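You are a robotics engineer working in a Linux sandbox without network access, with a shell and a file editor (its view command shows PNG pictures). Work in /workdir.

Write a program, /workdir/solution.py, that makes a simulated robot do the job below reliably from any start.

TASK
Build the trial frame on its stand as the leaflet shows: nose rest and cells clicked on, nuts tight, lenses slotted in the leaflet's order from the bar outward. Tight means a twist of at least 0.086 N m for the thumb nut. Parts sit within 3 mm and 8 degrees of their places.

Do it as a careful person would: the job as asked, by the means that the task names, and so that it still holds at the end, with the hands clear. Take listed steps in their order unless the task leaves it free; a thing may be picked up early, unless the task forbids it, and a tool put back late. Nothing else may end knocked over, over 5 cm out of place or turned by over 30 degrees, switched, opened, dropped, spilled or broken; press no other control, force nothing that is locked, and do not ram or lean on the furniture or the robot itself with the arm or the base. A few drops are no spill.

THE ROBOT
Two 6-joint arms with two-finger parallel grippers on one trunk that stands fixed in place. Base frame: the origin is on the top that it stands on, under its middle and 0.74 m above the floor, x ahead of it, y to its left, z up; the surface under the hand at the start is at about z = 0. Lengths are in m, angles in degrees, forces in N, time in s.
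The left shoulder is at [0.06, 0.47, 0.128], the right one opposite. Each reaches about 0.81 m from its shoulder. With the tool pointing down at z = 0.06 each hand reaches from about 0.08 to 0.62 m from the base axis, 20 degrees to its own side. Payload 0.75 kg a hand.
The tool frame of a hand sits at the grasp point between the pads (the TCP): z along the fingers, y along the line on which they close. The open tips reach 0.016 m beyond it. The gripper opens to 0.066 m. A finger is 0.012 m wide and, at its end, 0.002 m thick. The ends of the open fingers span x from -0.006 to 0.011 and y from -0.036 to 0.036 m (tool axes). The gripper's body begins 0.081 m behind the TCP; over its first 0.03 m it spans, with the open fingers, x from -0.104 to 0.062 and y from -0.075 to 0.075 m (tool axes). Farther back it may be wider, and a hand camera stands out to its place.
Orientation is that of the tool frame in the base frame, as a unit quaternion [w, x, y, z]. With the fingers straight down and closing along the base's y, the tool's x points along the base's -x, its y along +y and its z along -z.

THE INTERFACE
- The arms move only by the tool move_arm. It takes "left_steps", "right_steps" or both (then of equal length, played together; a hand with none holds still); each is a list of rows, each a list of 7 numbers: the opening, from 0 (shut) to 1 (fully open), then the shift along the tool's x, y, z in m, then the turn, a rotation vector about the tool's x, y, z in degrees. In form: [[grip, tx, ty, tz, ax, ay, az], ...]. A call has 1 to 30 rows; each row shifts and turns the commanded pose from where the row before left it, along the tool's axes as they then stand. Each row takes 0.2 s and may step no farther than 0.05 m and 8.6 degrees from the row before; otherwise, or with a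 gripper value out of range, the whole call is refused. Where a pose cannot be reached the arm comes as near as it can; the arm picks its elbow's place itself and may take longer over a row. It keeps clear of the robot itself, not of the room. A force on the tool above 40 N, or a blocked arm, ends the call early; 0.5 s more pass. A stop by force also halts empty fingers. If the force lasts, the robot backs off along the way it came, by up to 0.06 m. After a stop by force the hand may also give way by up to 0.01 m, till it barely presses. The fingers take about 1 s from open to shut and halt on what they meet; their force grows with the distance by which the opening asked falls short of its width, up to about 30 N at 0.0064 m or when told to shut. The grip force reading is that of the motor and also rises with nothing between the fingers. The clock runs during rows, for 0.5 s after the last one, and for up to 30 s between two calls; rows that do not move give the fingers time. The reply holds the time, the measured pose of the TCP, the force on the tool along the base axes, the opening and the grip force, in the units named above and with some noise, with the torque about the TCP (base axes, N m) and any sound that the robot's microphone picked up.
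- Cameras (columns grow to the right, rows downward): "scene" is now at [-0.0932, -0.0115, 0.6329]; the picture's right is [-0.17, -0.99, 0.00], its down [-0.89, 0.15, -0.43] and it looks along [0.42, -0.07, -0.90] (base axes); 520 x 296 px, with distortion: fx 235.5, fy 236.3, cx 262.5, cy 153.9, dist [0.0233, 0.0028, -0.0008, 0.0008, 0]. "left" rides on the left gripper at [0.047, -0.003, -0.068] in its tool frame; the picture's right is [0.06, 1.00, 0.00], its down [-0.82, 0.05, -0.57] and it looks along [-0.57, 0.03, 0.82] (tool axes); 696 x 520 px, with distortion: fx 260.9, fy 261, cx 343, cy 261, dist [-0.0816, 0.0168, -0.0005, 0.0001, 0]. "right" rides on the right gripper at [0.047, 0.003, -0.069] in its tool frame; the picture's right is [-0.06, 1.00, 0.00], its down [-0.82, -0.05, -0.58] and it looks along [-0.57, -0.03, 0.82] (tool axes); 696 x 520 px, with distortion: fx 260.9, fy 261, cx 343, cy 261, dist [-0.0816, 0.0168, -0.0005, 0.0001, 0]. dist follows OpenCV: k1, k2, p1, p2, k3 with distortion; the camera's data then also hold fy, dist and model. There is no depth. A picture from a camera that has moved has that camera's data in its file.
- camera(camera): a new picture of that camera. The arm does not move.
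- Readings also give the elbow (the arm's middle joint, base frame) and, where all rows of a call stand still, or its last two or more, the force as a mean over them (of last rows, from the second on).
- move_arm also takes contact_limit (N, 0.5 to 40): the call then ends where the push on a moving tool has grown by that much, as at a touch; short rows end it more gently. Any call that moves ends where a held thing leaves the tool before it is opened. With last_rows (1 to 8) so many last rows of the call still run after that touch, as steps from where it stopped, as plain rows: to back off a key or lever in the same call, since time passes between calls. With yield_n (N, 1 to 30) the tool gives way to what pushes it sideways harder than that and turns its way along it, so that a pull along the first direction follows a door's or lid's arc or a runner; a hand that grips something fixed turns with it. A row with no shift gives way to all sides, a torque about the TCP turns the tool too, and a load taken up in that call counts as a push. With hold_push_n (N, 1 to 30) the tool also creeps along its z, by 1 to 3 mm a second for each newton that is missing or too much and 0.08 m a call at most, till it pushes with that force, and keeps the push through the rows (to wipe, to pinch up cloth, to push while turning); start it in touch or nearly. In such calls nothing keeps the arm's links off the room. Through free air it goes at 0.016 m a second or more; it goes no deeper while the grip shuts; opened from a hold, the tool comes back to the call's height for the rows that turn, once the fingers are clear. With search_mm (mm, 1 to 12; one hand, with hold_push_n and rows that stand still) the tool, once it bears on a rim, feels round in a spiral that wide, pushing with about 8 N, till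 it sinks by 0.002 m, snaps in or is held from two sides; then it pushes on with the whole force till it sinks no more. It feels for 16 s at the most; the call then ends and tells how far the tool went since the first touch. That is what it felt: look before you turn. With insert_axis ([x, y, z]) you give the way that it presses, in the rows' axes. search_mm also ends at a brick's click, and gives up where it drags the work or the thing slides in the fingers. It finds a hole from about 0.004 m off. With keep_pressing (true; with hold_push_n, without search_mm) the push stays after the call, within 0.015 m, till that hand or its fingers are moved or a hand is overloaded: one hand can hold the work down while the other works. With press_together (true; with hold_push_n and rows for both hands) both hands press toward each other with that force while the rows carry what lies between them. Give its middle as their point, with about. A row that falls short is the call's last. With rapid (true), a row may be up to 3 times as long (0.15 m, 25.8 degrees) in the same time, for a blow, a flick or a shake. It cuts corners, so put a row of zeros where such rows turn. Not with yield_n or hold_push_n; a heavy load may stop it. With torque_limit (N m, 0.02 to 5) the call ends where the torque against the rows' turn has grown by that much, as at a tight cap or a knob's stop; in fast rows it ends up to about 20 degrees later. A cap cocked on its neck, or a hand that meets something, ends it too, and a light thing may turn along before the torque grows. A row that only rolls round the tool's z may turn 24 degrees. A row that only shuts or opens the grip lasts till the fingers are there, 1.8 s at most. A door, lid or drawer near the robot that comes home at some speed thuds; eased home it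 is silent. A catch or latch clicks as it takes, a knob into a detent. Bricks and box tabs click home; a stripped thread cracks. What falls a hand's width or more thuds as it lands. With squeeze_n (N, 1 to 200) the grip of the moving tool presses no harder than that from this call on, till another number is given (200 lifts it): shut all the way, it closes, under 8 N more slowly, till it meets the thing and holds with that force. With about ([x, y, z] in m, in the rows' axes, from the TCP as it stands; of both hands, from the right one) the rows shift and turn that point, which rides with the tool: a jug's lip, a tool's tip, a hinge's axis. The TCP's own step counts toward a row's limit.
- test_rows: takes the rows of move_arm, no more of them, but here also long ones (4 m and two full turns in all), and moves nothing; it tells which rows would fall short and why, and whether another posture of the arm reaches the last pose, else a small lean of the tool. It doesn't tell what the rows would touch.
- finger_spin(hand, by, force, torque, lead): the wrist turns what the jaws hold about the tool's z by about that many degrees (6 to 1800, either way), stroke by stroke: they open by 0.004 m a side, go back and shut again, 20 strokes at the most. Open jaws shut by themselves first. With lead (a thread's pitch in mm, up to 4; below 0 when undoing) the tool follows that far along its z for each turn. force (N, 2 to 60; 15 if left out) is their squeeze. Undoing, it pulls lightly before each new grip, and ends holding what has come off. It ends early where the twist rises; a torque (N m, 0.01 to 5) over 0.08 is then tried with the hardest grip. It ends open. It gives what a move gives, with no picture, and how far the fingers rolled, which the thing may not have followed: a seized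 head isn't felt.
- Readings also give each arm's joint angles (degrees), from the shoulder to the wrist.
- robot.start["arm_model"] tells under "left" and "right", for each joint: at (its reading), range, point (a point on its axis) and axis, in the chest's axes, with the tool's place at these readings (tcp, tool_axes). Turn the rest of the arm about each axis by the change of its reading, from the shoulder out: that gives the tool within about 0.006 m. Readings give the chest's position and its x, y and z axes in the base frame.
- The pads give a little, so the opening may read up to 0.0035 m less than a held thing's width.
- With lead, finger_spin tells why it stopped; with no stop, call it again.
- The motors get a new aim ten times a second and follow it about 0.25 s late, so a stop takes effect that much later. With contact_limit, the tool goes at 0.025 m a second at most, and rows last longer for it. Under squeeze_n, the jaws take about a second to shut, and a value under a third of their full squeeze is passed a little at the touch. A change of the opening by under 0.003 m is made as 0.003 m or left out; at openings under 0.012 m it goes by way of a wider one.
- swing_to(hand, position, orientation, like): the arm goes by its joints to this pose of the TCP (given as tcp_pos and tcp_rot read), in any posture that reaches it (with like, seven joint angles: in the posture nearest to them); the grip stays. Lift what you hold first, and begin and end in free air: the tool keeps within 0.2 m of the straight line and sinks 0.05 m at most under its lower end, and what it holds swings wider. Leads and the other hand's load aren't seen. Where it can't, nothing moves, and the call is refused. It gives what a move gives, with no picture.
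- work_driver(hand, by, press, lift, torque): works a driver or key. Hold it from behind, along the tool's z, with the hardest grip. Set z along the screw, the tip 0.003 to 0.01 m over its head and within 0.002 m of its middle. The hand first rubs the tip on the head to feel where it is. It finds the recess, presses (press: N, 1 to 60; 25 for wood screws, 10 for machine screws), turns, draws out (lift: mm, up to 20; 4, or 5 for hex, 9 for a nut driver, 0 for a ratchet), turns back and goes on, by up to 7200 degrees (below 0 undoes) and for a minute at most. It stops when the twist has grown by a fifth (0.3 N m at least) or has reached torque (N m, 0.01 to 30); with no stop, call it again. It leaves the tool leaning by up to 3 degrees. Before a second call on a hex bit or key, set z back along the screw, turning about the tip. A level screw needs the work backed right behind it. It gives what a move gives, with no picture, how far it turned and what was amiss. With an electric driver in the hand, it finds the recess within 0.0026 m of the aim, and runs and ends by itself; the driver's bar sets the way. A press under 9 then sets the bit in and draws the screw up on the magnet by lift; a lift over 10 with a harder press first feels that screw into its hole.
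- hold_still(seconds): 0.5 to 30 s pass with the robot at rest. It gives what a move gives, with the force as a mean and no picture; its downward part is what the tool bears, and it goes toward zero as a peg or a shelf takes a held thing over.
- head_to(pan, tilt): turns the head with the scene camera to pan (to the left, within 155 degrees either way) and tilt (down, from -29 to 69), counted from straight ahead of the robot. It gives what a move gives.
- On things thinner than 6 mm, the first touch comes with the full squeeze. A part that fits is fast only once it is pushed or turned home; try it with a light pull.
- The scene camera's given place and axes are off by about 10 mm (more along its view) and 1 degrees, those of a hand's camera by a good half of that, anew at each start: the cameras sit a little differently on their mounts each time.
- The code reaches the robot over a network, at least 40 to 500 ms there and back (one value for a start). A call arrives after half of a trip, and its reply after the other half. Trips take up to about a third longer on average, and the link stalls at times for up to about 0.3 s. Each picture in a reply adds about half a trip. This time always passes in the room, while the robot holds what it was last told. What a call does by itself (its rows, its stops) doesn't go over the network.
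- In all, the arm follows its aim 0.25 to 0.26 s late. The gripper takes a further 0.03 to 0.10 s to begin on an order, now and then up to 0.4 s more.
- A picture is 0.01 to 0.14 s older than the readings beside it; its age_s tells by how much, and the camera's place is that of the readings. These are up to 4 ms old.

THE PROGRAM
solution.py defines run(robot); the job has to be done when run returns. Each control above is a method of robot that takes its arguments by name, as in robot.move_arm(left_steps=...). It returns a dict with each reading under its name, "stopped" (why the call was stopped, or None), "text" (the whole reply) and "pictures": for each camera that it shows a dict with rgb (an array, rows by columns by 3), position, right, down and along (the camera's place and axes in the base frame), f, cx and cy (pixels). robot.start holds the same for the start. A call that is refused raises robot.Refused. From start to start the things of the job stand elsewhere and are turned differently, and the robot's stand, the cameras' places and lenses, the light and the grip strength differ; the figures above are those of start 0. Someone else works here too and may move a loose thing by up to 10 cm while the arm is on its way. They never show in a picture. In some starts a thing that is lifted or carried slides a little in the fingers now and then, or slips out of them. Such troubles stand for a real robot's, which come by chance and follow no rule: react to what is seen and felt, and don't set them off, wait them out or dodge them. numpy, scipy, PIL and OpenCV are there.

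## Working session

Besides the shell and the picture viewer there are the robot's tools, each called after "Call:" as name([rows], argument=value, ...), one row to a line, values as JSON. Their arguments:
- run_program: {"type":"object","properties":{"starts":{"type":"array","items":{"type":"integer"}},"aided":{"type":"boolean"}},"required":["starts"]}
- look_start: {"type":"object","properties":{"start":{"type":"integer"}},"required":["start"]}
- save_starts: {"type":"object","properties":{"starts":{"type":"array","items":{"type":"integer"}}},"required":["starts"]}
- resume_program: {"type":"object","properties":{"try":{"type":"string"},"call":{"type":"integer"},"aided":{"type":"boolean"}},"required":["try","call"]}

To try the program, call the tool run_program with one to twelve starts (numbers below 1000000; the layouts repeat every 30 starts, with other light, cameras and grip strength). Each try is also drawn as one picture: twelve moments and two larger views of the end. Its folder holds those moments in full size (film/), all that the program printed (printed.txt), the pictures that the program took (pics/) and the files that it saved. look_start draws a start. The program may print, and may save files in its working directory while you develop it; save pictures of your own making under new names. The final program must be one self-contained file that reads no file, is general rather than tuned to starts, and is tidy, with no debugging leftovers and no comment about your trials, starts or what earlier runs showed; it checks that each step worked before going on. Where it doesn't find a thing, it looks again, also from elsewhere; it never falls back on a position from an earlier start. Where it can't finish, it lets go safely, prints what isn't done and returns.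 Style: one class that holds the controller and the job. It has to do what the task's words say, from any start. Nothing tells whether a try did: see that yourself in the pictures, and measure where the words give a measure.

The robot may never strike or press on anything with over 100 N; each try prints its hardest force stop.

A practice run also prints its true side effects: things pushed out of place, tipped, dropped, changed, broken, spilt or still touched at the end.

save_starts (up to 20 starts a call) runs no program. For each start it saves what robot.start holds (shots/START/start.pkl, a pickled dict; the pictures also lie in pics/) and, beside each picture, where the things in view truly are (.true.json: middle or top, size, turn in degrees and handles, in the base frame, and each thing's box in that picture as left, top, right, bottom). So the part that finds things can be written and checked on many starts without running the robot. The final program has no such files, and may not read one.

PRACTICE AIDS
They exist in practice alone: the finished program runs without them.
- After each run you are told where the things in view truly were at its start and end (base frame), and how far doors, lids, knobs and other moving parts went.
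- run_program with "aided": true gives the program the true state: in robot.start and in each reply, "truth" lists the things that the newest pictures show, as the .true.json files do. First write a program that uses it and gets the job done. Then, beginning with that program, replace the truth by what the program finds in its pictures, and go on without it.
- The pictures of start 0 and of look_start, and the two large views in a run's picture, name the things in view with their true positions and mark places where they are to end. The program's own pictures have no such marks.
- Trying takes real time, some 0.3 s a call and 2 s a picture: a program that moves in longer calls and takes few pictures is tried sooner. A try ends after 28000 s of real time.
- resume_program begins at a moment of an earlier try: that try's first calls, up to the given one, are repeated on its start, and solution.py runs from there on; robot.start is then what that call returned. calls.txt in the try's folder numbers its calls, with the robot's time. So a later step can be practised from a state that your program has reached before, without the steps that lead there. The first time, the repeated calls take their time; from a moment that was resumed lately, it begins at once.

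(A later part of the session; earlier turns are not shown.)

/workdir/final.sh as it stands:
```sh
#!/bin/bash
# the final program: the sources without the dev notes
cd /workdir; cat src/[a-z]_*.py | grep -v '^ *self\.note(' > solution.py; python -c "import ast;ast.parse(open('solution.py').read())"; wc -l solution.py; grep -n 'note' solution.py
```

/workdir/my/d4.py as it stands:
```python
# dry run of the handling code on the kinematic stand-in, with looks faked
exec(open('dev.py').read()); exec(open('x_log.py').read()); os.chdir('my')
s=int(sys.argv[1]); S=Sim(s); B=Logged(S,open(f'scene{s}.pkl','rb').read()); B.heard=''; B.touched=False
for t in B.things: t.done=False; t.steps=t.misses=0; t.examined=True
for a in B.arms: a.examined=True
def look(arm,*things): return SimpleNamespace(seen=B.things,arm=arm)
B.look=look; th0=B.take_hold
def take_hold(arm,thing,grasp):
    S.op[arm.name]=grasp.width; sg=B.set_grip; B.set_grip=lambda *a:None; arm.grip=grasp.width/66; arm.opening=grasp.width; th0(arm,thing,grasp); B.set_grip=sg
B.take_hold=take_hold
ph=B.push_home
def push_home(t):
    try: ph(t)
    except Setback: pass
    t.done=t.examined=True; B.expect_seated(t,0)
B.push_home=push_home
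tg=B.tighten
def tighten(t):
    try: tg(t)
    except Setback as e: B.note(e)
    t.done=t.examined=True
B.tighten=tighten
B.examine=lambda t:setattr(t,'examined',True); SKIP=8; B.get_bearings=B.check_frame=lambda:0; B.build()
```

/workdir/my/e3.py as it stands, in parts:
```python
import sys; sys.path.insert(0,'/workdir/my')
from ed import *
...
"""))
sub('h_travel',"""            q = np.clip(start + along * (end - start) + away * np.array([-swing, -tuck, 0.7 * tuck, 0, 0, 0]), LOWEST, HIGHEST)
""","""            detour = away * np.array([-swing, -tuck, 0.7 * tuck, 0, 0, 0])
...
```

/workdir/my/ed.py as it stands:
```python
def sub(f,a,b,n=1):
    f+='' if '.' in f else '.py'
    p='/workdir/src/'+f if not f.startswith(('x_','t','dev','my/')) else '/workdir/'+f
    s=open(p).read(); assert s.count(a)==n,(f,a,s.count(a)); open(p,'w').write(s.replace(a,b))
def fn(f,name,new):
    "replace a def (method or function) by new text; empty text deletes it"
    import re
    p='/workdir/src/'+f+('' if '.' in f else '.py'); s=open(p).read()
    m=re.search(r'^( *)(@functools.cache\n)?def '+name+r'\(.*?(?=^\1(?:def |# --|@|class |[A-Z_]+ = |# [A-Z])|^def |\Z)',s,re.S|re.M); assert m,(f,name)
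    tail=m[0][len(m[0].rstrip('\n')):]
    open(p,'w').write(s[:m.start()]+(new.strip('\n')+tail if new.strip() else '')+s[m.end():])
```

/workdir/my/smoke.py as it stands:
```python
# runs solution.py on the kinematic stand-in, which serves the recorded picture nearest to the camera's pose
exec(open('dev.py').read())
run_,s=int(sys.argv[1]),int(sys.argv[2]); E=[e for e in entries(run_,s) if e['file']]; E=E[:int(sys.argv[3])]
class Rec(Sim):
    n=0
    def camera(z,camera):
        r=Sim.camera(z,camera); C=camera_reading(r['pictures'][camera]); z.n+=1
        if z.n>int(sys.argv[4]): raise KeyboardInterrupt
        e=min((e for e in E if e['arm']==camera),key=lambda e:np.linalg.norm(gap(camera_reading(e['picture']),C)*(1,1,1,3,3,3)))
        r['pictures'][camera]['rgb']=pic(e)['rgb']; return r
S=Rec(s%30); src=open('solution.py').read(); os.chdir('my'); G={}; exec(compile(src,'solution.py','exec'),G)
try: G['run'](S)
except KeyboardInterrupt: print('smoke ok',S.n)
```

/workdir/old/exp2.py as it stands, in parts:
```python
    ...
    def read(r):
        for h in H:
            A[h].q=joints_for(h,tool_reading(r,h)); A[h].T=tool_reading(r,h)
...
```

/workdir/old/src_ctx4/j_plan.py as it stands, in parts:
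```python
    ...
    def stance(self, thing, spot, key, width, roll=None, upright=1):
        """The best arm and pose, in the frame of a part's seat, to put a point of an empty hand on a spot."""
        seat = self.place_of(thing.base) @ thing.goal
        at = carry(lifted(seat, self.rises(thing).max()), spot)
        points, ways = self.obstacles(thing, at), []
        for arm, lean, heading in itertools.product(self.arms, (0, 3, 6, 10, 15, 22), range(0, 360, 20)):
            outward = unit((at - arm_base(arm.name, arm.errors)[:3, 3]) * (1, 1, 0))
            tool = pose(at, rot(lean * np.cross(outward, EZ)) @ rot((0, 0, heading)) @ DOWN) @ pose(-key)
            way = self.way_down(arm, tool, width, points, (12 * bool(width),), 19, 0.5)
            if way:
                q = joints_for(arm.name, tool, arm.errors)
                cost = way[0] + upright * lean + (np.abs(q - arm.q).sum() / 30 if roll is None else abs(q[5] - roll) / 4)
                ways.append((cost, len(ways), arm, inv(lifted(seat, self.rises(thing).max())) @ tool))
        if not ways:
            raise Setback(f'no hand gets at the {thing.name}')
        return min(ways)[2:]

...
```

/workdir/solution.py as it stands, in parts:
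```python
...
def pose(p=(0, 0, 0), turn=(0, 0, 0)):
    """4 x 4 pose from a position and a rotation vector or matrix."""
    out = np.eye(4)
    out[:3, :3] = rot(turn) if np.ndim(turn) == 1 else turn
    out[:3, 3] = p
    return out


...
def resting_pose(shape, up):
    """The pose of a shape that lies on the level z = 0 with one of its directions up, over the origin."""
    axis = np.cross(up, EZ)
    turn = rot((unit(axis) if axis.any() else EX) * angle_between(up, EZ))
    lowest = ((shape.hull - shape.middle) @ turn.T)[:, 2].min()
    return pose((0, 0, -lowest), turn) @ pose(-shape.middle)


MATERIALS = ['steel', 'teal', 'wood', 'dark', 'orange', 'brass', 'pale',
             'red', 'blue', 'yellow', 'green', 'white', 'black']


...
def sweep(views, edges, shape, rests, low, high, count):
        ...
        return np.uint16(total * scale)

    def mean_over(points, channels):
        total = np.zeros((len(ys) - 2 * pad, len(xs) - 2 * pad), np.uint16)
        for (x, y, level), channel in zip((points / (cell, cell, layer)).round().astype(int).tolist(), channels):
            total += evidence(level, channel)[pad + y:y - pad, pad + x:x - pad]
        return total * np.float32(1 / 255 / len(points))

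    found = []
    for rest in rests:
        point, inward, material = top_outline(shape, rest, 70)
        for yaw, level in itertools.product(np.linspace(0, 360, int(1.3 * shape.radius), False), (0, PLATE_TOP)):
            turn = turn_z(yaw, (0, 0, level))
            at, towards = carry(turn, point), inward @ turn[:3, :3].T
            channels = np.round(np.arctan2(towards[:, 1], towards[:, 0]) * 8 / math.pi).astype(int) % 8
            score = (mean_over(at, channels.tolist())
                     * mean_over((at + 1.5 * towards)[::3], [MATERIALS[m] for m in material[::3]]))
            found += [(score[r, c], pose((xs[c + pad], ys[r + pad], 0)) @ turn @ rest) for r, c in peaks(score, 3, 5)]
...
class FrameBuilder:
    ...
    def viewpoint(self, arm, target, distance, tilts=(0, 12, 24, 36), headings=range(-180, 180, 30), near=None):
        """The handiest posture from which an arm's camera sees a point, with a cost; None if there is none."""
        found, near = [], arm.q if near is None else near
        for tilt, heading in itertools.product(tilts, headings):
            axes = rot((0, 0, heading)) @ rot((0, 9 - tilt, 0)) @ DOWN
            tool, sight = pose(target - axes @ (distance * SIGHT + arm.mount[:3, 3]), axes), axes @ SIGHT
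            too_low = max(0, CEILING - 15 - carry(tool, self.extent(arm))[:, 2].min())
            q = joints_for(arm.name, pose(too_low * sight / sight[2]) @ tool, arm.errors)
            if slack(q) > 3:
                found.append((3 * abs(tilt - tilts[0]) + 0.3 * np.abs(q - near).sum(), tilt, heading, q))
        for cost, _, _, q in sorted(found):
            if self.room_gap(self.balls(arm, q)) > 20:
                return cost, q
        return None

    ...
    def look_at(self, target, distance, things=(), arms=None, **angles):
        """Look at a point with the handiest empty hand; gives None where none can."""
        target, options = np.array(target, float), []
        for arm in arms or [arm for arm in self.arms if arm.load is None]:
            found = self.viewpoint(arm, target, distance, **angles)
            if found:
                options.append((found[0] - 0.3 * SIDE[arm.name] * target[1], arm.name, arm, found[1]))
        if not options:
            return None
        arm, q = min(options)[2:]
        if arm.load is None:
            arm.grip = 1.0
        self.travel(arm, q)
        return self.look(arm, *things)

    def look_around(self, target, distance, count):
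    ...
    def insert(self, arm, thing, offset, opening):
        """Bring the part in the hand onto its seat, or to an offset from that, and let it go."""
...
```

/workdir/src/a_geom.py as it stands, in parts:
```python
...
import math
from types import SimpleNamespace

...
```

```bash
cd /workdir && cat src/d_arms.py; which pyflakes pycodestyle flake8 pylint; python -c "import pyflakes" 
```

```text
# ---------------------------------------------------------------------------
# The arms: six joints each, and the errors by which they differ from their readings.
# ---------------------------------------------------------------------------

SIDE = {'left': 1, 'right': -1}
UPPER, BEND, FORE, TOOL = 305.94, 11.25, 299.87, 199.82
LOWEST = np.array([-172, -100, 27, -150, 12, -172])
HIGHEST = np.array([172, 68, 172, 150, 123, 172])
PARKED = np.array([10.0, -25, 105, 0, 88, 0])
# Newton metres by which each joint resists a turn of one degree.
STIFFNESS = np.array([1.1, 6.7, 5.7, 0.25, 0.94, 0.26])
# Spread of: joint offsets, sag of shoulder and elbow, the base's pose, link lengths, the tool's pose.
ERROR_SPREAD = np.array([1, 1.5, 1.5, 2.5, 2.5, 2.5, 0.5, 0.5, 9, 9, 5, 0.5, 0.5, 0.5, 1.5, 1.5,
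                         0.7, 0.7, 0.7, 0.2, 0.2, 0.2])
EXACT = np.zeros(len(ERROR_SPREAD))


def turn_y(angle, p=(0, 0, 0)):
    c, s = math.cos(angle * RAD), math.sin(angle * RAD)
    return np.array([[c, 0, s, p[0]], [0, 1, 0, p[1]], [-s, 0, c, p[2]], [0, 0, 0, 1]])


def turn_z(angle, p=(0, 0, 0)):
    c, s = math.cos(angle * RAD), math.sin(angle * RAD)
    return np.array([[c, -s, 0, p[0]], [s, c, 0, p[1]], [0, 0, 1, p[2]], [0, 0, 0, 1]])


def leverage(q):
    """How gravity loads the shoulder and the elbow."""
    fore = math.sin((q[1] + q[2]) * RAD)
    return np.array([math.sin((q[1] + BEND) * RAD) + 0.6 * fore, fore]) - (1.0, 0.9)


def arm_base(hand, errors):
    return pose(errors[8:11] + (60, 470 * SIDE[hand], 128), errors[11:14])


def links(hand, q, errors=EXACT):
    """Frames of the six joints and of the tool."""
    q = q + errors[:6]
    q[1:3] += errors[6:8] * leverage(q)
    side, frames = -SIDE[hand], [arm_base(hand, errors)]
    for step in (turn_z(side * q[0]), turn_y(q[1] + BEND), turn_y(q[2] - BEND, (0, 0, UPPER + errors[14])),
                 turn_z(side * q[3], (0, 0, FORE + errors[15])), turn_y(q[4]), turn_z(side * q[5]),
                 pose(errors[16:19] + (0, 0, TOOL), errors[19:22])):
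        frames.append(frames[-1] @ step)
    return frames[1:]


def joints_for(hand, tool, errors=EXACT):
    """Joint readings that put the tool there; out of reach, the elbow comes out straight."""
    flange = inv(arm_base(hand, errors)) @ tool @ inv(pose(errors[16:19] + (0, 0, TOOL), errors[19:22]))
    x, y, z = flange[:3, 3]
    upper, fore = UPPER + errors[14], FORE + errors[15]
    elbow = math.acos(min(1, max(-1, (x * x + y * y + z * z - upper ** 2 - fore ** 2) / (2 * upper * fore))))
    lift = math.atan2(math.hypot(x, y), z) - math.atan2(fore * math.sin(elbow), upper + fore * math.cos(elbow))
    heading = math.atan2(y, x)
    w = (turn_z(heading / RAD) @ turn_y((lift + elbow) / RAD)).T @ flange
    side = -SIDE[hand]
    q = np.array([side * heading, lift, elbow, side * math.atan2(w[1, 2], w[0, 2]),
                  math.acos(min(1, max(-1, w[2, 2]))), side * math.atan2(w[2, 1], -w[2, 0])]) / RAD
    q[1:3] += (-BEND, BEND)
    q[1:3] -= errors[6:8] * leverage(q)
    return q - errors[:6]


def slack(q):
    """How far the joints are from their nearest limit."""
    return min((q - LOWEST).min(), (HIGHEST - q).min())


def error_jacobian(hand, q, errors):
    """The tool's motion, in the room's frame, for each of the arm's errors."""
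    frames = links(hand, q, errors)
    moves = [adjoint(f) for f in frames]
    axes = np.array([m[:, 4] if k in (1, 2, 4) else -SIDE[hand] * m[:, 5] for k, m in enumerate(moves[:6])]).T
    return np.c_[axes, axes[:, 1:3] * leverage(q), adjoint(pose(frames[0][:3, 3])),
                 moves[1][:, 2], moves[2][:, 2], moves[6]]


def yielding(hand, q, point, force):
    """By how much the joints' aims have to lead them for a point of the tool to push with a force."""
    at = carry(links(hand, q)[-1], point)
    slope = (adjoint(pose(-at)) @ error_jacobian(hand, q, EXACT))[:3, :6]
    return force @ slope / (1000 * RAD) / STIFFNESS


def leaning(hand, tool, pivot, lean):
    """A pose of the tool turned about a point in the room, so that the fingers point away from the shoulder."""
    axis = unit(np.cross(pivot - arm_base(hand, EXACT)[:3, 3], EZ))
    return pose(pivot, lean * axis) @ pose(-pivot) @ tool


def tool_reading(reply, hand):
    w, x, y, z = reply[hand + '_tcp_rot']
    return pose(np.array(reply[hand + '_tcp_pos']) * 1000, Rotation.from_quat((x, y, z, w)).as_matrix())


def joint_reading(reply, hand):
    """The joints' angles, refined by the tool's pose, which is read more finely."""
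    q = np.delete(reply[hand + '_joint angles'], 2)
    tool = links(hand, q)[-1]
    weight = np.array([1, 1, 1, 1.3, 1.3, 1.3])
    slope = (adjoint(pose(-tool[:3, 3])) @ error_jacobian(hand, q, EXACT)[:, :6]) * weight[:, None]
    miss = gap(tool_reading(reply, hand), tool) * weight
    return q + np.linalg.solve(slope.T @ slope + np.eye(6), slope.T @ miss)


def camera_reading(picture):
    axes = np.array([picture['right'], picture['down'], picture['along']], float).T
    return pose(np.array(picture['position']) * 1000, Rotation.from_matrix(axes).as_matrix())


def drag(q, way):
    """By how much each joint's aim has to lead it, against gravity and against friction along its way."""
    load = leverage(q)[0]
    sag = np.array([0, -1.1 - 0.8 * load, -0.33, 0.5 * math.sin(q[3] * RAD) * math.sin(q[4] * RAD),
                    -0.3 * math.sin((q[1] + q[2] + q[4]) * RAD), 0])
    return sag + way * np.array([0.17, 0.95 + 0.3 * load, 0.48, 0.18, 0.25, 0.22])


def between(a, b, share):
    return nudge(a, gap(b, a) * share)


def pointing(direction, side):
    """Axes with z along a direction and x as nearly as may be toward a side."""
    z = unit(direction)
    y = unit(np.cross(z, side))
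    return np.c_[np.cross(y, z), y, z]


FINGERS = finger_solids()
# For keeping clear of things: a finger as plain wedges, and the rail, wrist, bracket and camera of a hand.
FINGER = make_shape({'dark': [
    np.vstack([box((-2, 8.5), (0, 1.9), (16,)), box((-21.5, 19.5), (0, 22), (-35.5,))]),
    box((-27, 27), (0, 26), (-81, -35.5))]})
PALM = make_shape({'dark': [
    box((-22, 22), (-75, 75), (-103, -81)), prism(circle(38, count=8), (-235, -101)),
    box((-104, -20), (-24, 24), (-135, -81)), box((20, 62), (-16, 16), (-110, -62))]})
FINGER_ROOT = box((-21, 19), (8, 26), (-85, -68))
FOREARM = make_shape({'dark': [box((-35, 35), (-40, 40), (-310, 30))]})
PALM_CLOUD = PALM.cloud[np.unique((PALM.cloud / 9).round(), axis=0, return_index=True)[1]]
FINGER_CLOUD = FINGER.cloud[np.unique((FINGER.cloud / 3).round(), axis=0, return_index=True)[1]]


def both_fingers(points, opening):
    points = points + (0, opening / 2, 0)
    return [points, points * (1, -1, 1)]


def hand_cloud(opening):
    return np.vstack([PALM_CLOUD, *both_fingers(FINGER_CLOUD, opening)])


def hand_hull(opening):
    return np.vstack([PALM.hull, *both_fingers(FINGER.hull, opening)])


def hand_clearance(points, narrow, wide, reach=6.0):
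    """How far points (in the tool's frame) stay from a hand whose opening goes from narrow to wide.

    The palm is given 4 mm more room than the fingers.
    """
    if len(points) == 0:
        return reach
    folded, y = points.copy(), np.abs(points[:, 1])
    folded[:, 1] = np.minimum(y - narrow / 2, np.maximum(y - wide / 2, 1.0))
    return -max(depth_in(FINGER, folded, reach).max(), depth_in(PALM, points, reach + 4).max() + 4)


# Balls (x, y, z, radius) that cover a hand, for keeping it from the other arm and the room.
HAND_BALLS = np.array([(2, 18, -5, 26), (2, -18, -5, 26), (0, 32, -50, 36), (0, -32, -50, 36), (0, 48, -92, 36),
                       (0, -48, -92, 36), (-72, 0, -108, 46), (42, 0, -86, 34), (0, 0, -125, 48), (0, 0, -190, 48)])
MAST_BALLS = np.linspace((0, 0, 30, 50), (-60, 0, 630, 50), 12)
# The middle of what a hand's camera sees beside the fingers, as a direction in the tool's frame.
SIGHT = np.array([-0.156, 0, 0.988])
DOWN = np.diag([-1.0, 1.0, -1.0])


def arm_balls(hand, q, errors):
    frames = links(hand, q, errors)
    shoulder, elbow, wrist = (frames[k][:3, 3] for k in (1, 2, 3))
    limbs = np.vstack([np.linspace(shoulder, elbow, 5), np.linspace(elbow, wrist, 7)[1:-1]])
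    return np.vstack([np.c_[limbs, np.full(len(limbs), 50)],
                      np.c_[carry(frames[6], HAND_BALLS[:, :3]), HAND_BALLS[:, 3]]])


def ball_gap(a, b):
    return (np.linalg.norm(a[:, None, :3] - b[:, :3], axis=2) - a[:, 3:] - b[:, 3]).min()which: no pyflakes in (/usr/local/sbin:/usr/local/bin:/usr/sbin:/usr/bin:/sbin:/bin)
which: no pycodestyle in (/usr/local/sbin:/usr/local/bin:/usr/sbin:/usr/bin:/sbin:/bin)
which: no flake8 in (/usr/local/sbin:/usr/local/bin:/usr/sbin:/usr/bin:/sbin:/bin)
which: no pylint in (/usr/local/sbin:/usr/local/bin:/usr/sbin:/usr/bin:/sbin:/bin)
Traceback (most recent call last):
  File "<string>", line 1, in <module>
    import pyflakes
ModuleNotFoundError: No module named 'pyflakes'
```

```bash
cd /workdir && grep -l "Traceback\|Error" runs/0[23]*/log.txt | tr '\n' ' '; echo; python - <<'E'
import re,glob
p='src/a_geom.py'; s=open(p).read()
if not s.startswith('"""'):
    s='''"""Builds a trial frame on its stand with two arms.

Shapes of the stand, the boards and the parts are fitted to the edges in the hand cameras' pictures, and one
filter keeps their poses together with the errors of the arms and the cameras. Part by part, in the leaflet's
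order, a hold is planned, the part is fitted, and the result is checked by sight, sound or feel.
"""
'''+s
    open(p,'w').write(s)
# uniform joints between the source files
for p in sorted(glob.glob('src/[a-z]_*.py')):
    s=open(p).read().strip('\n')+'\n'
    if not p.endswith('a_geom.py'): s=('\n' if s.startswith('    ') else '\n\n')+s
    open(p,'w').write(s)
E
./final.sh; cat > my/lint.py <<'E'
import ast,re,collections
s=open('/workdir/solution.py').read(); T=ast.parse(s); L=s.split('\n')
words=collections.Counter(re.findall(r'[A-Za-z_]\w*',re.sub(r'#.*|""".*?"""','',s)))
loads=collections.Counter([n.id for n in ast.walk(T) if isinstance(n,ast.Name) and isinstance(n.ctx,ast.Load)]+[n.attr for n in ast.walk(T) if isinstance(n,ast.Attribute) and isinstance(n.ctx,ast.Load)])
for n in ast.walk(T):
    if isinstance(n,(ast.FunctionDef,ast.ClassDef)) and not loads[n.name]: print('unused def',n.name)
    if isinstance(n,ast.Attribute) and isinstance(n.ctx,ast.Store) and not loads[n.attr]: print('unused attr',n.attr,n.lineno)
    if isinstance(n,ast.Call) and getattr(n.func,'id','') in('Node','SimpleNamespace'):
        for k in n.keywords:
            if not loads[k.arg]: print('unused field',k.arg,n.lineno)
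    if isinstance(n,ast.FunctionDef):
        used={m.id for m in ast.walk(n) if isinstance(m,ast.Name) and isinstance(m.ctx,ast.Load)}
        for a in n.args.args:
            if a.arg not in used: print('unused arg',n.name,a.arg)
        for m in ast.walk(n):
            if isinstance(m,ast.Name) and isinstance(m.ctx,ast.Store) and m.id not in used and m.id!='_': print('unused local',n.name,m.id)
for n in T.body:
    if isinstance(n,ast.Assign):
        for m in ast.walk(n):
            if isinstance(m,ast.Name) and isinstance(m.ctx,ast.Store) and not loads[m.id]: print('unused const',m.id)
    if isinstance(n,(ast.Import,ast.ImportFrom)):
        for a in n.names:
            if not loads[(a.asname or a.name)]: print('unused import',a.name)
b=0
for i,l in enumerate(L,1):
    if len(l)>120 or l!=l.rstrip(): print('line',i)
    if l and (b>2 or b==2 and l[0]==' ' or b!=2 and i>20 and re.match(r'(class|def|@)',l) and not L[i-2].startswith(('@','#'))): print('blank',i,b,l[:50])
    b=b+1 if not l else 0
# default arguments that no call overrides
defs={n.name:n for n in ast.walk(T) if isinstance(n,ast.FunctionDef)}
for name,n in defs.items():
    args=[a.arg for a in n.args.args if a.arg!='self']
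    calls=[c for c in ast.walk(T) if isinstance(c,ast.Call) and getattr(c.func,'id',getattr(c.func,'attr',''))==name]
    for a in args[len(args)-len(n.args.defaults):]:
        if not any(len(c.args)>args.index(a) or any(k.arg in(a,None) for k in c.keywords) or any(isinstance(x,ast.Starred) for x in c.args) for c in calls): print('default never overridden',name,a)
E
python my/lint.py
```

```text
runs/020_start15/log.txt runs/020_start17/log.txt runs/020_start22/log.txt runs/020_start23/log.txt runs/020_start28/log.txt runs/020_start29/log.txt runs/020_start30/log.txt runs/020_start42/log.txt runs/022_start39/log.txt runs/025_start60/log.txt runs/025_start72/log.txt runs/035_start77/log.txt runs/035_start84/log.txt runs/036_start101/log.txt runs/036_start102/log.txt runs/036_start104/log.txt runs/036_start105/log.txt runs/036_start107/log.txt runs/036_start108/log.txt runs/036_start109/log.txt runs/036_start113/log.txt runs/036_start114/log.txt runs/036_start127/log.txt runs/036_start286/log.txt runs/036_start98/log.txt 
2661 solution.py
unused def __init__
unused arg doubt self
unused arg lead self
unused arg posture self
unused arg rests_of self
unused arg balls self
unused arg check self
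blank 118 1 def box(x, y, z):
default never overridden sample_edges spacing
default never overridden find_edges count
default never overridden look_at things
```

```bash
cd /workdir && grep -h "Error" runs/02[025]*/log.txt runs/035*/log.txt | sort | uniq -c; sed -n 110,120p solution.py; grep -n "look_at(" solution.py; grep -n "near=None\|near=" solution.py
```

```text
      6     if s.now>LIMIT: raise TimeoutError
      6 TimeoutError
      1 TypeError: 'NoneType' object is not subscriptable
def wrap(angle):
    return (angle + 180) % 360 - 180


# ---------------------------------------------------------------------------
# Shapes: unions of convex solids, with sample points along their edges.
# ---------------------------------------------------------------------------

def box(x, y, z):
    return np.array(list(itertools.product(x, y, z)), float)

1680:    def look_at(self, target, distance, things=(), arms=None, **angles):
1699:            view = self.look_at(target, distance, tilts=(24, 12, 36, 0), headings=headings)
1855:            view = self.look_at((x, y, 0), 400, arms=[arm for arm in self.arms if not arm.examined], headings=(0,))
1875:            view = self.look_at((540, 60 * side, 100), 400, arms=[arm], tilts=(50,), headings=(-20 * side,))
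1604:    def viewpoint(self, arm, target, distance, tilts=(0, 12, 24, 36), headings=range(-180, 180, 30), near=None):
```

```bash
cd /workdir && grep -l TypeError runs/02[025]*/log.txt runs/035*/log.txt; cat > my/e4.py <<'E'
import sys; sys.path.insert(0,'/workdir/my')
from ed import *
sub('i_find',"def look_at(self, target, distance, things=(), arms=None, **angles):","def look_at(self, target, distance, arms=None, **angles):")
sub('i_find',"        return self.look(arm, *things)\n","        return self.look(arm)\n")
sub('h_travel',", headings=range(-180, 180, 30), near=None):",", headings=range(-180, 180, 30)):")
sub('h_travel',"        found, near = [], arm.q if near is None else near\n","        found = []\n")
sub('h_travel',"np.abs(q - near).sum()","np.abs(q - arm.q).sum()")
sub('a_geom',"""# ---------------------------------------------------------------------------

def box(""","""# ---------------------------------------------------------------------------

MATERIALS = ['steel', 'teal', 'wood', 'dark', 'orange', 'brass', 'pale',
             'red', 'blue', 'yellow', 'green', 'white', 'black']


def box(""")
sub('a_geom',"""pose(-shape.middle)


MATERIALS = ['steel', 'teal', 'wood', 'dark', 'orange', 'brass', 'pale',
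             'red', 'blue', 'yellow', 'green', 'white', 'black']
""","""pose(-shape.middle)
""")
E
python my/e4.py && ./final.sh && python my/lint.py && (timeout 500 python my/d4.py 12 > my/d4.out 2>&1 & timeout 500 python my/smoke.py 35 80 60 30; wait); tail -5 my/d4.out; tail -5 my/log.txt | cut -c1-150; grep -c SETBACK my/log.txt; tail -8 solution.py
```

```text
runs/020_start23/log.txt
2661 solution.py
    87 c78   #28 R lens board 7,7+8 n816 d71.6/29.7; stand 1,1+2 n208 d190.8/29.8
    90 c80   #29 R lens board 22,23+16 n921 d17.4/90.1; stand 0,0+2 n641 d347.8/90.0; !parts board 2 n92
    92 c82   #30 R lens board 37,48 n904 d7.0/0.7; stand 27,31+2 n636 d13.6/0.9
    92 c82   best bar 24 0.65 [ 441.1 -277.7   30.9] up [ 0. -0.  1.]
    92 c82  EXAMINE bar
3
        for arm in self.arms:
            self.attempt(self.park, arm)
        if self.undone():
            print('Not done:', ', '.join(part.name for part in self.undone()) + '. Last trouble:', self.trouble)


def run(robot):
    FrameBuilder(robot).build()tail: cannot open 'my/d4.out' for reading: No such file or directory
```

```bash
cd /workdir && echo "true" >> final.sh && grep -B6 TypeError runs/020_start23/log.txt | cut -c1-140; ./final.sh && python my/lint.py && (timeout 500 python my/d4.py 12 > my/d4.out 2>&1 & timeout 500 python my/smoke.py 35 80 60 30; wait); tail -5 my/d4.out; tail -5 my/log.txt | cut -c1-150; grep -c SETBACK my/log.txt; head -12 my/d4.py; wc -l solution.py
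```

```text
  File "solution.py", line 2384, in w
    try: return getattr(FrameBuilder,name)(s,*a,**k)
                ~~~~~~~~~~~~~~~~~~~~~~~~~~^^^^^^^^^^
  File "solution.py", line 2075, in set_aside
    self.travel(arm, self.viewpoint(arm, spot, 150, tilts=(9,))[1])
                     ~~~~~~~~~~~~~~~~~~~~~~~~~~~~~~~~~~~~~~~~~~^^^
TypeError: 'NoneType' object is not subscriptable
2661 solution.py
unused def __init__
unused arg doubt self
unused arg lead self
unused arg posture self
unused arg rests_of self
unused arg balls self
unused arg check self
default never overridden sample_edges spacing
default never overridden find_edges count
smoke ok 31
   557 c652  lower 0.50 0.46 [0 0 0] [-0.  0.  0.]
   557 c653  lower -0.30 -0.05 [0 0 0] [-0. -0.  0.]
   559 c656  sits True [ 0. -0.  0.] 0.00 [0.]
   559 c656 PARK left
   559 c657 PARK right
0
# dry run of the handling code on the kinematic stand-in, with looks faked
exec(open('dev.py').read()); exec(open('x_log.py').read()); os.chdir('my')
s=int(sys.argv[1]); S=Sim(s); B=Logged(S,open(f'scene{s}.pkl','rb').read()); B.heard=''; B.touched=False
for t in B.things: t.done=False; t.steps=t.misses=0; t.examined=True
for a in B.arms: a.examined=True
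def look(arm,*things): return SimpleNamespace(seen=B.things,arm=arm)
B.look=look; th0=B.take_hold
def take_hold(arm,thing,grasp):
    S.op[arm.name]=grasp.width; sg=B.set_grip; B.set_grip=lambda *a:None; arm.grip=grasp.width/66; arm.opening=grasp.width; th0(arm,thing,grasp); B.set_grip=sg
B.take_hold=take_hold
ph=B.push_home
def push_home(t):
2661 solution.py
```

```bash
cd /workdir && rm -rf old/src_run40 && cp -r src old/src_run40 && cp solution.py old/solution_run40.py
```

```text
(no output)
```

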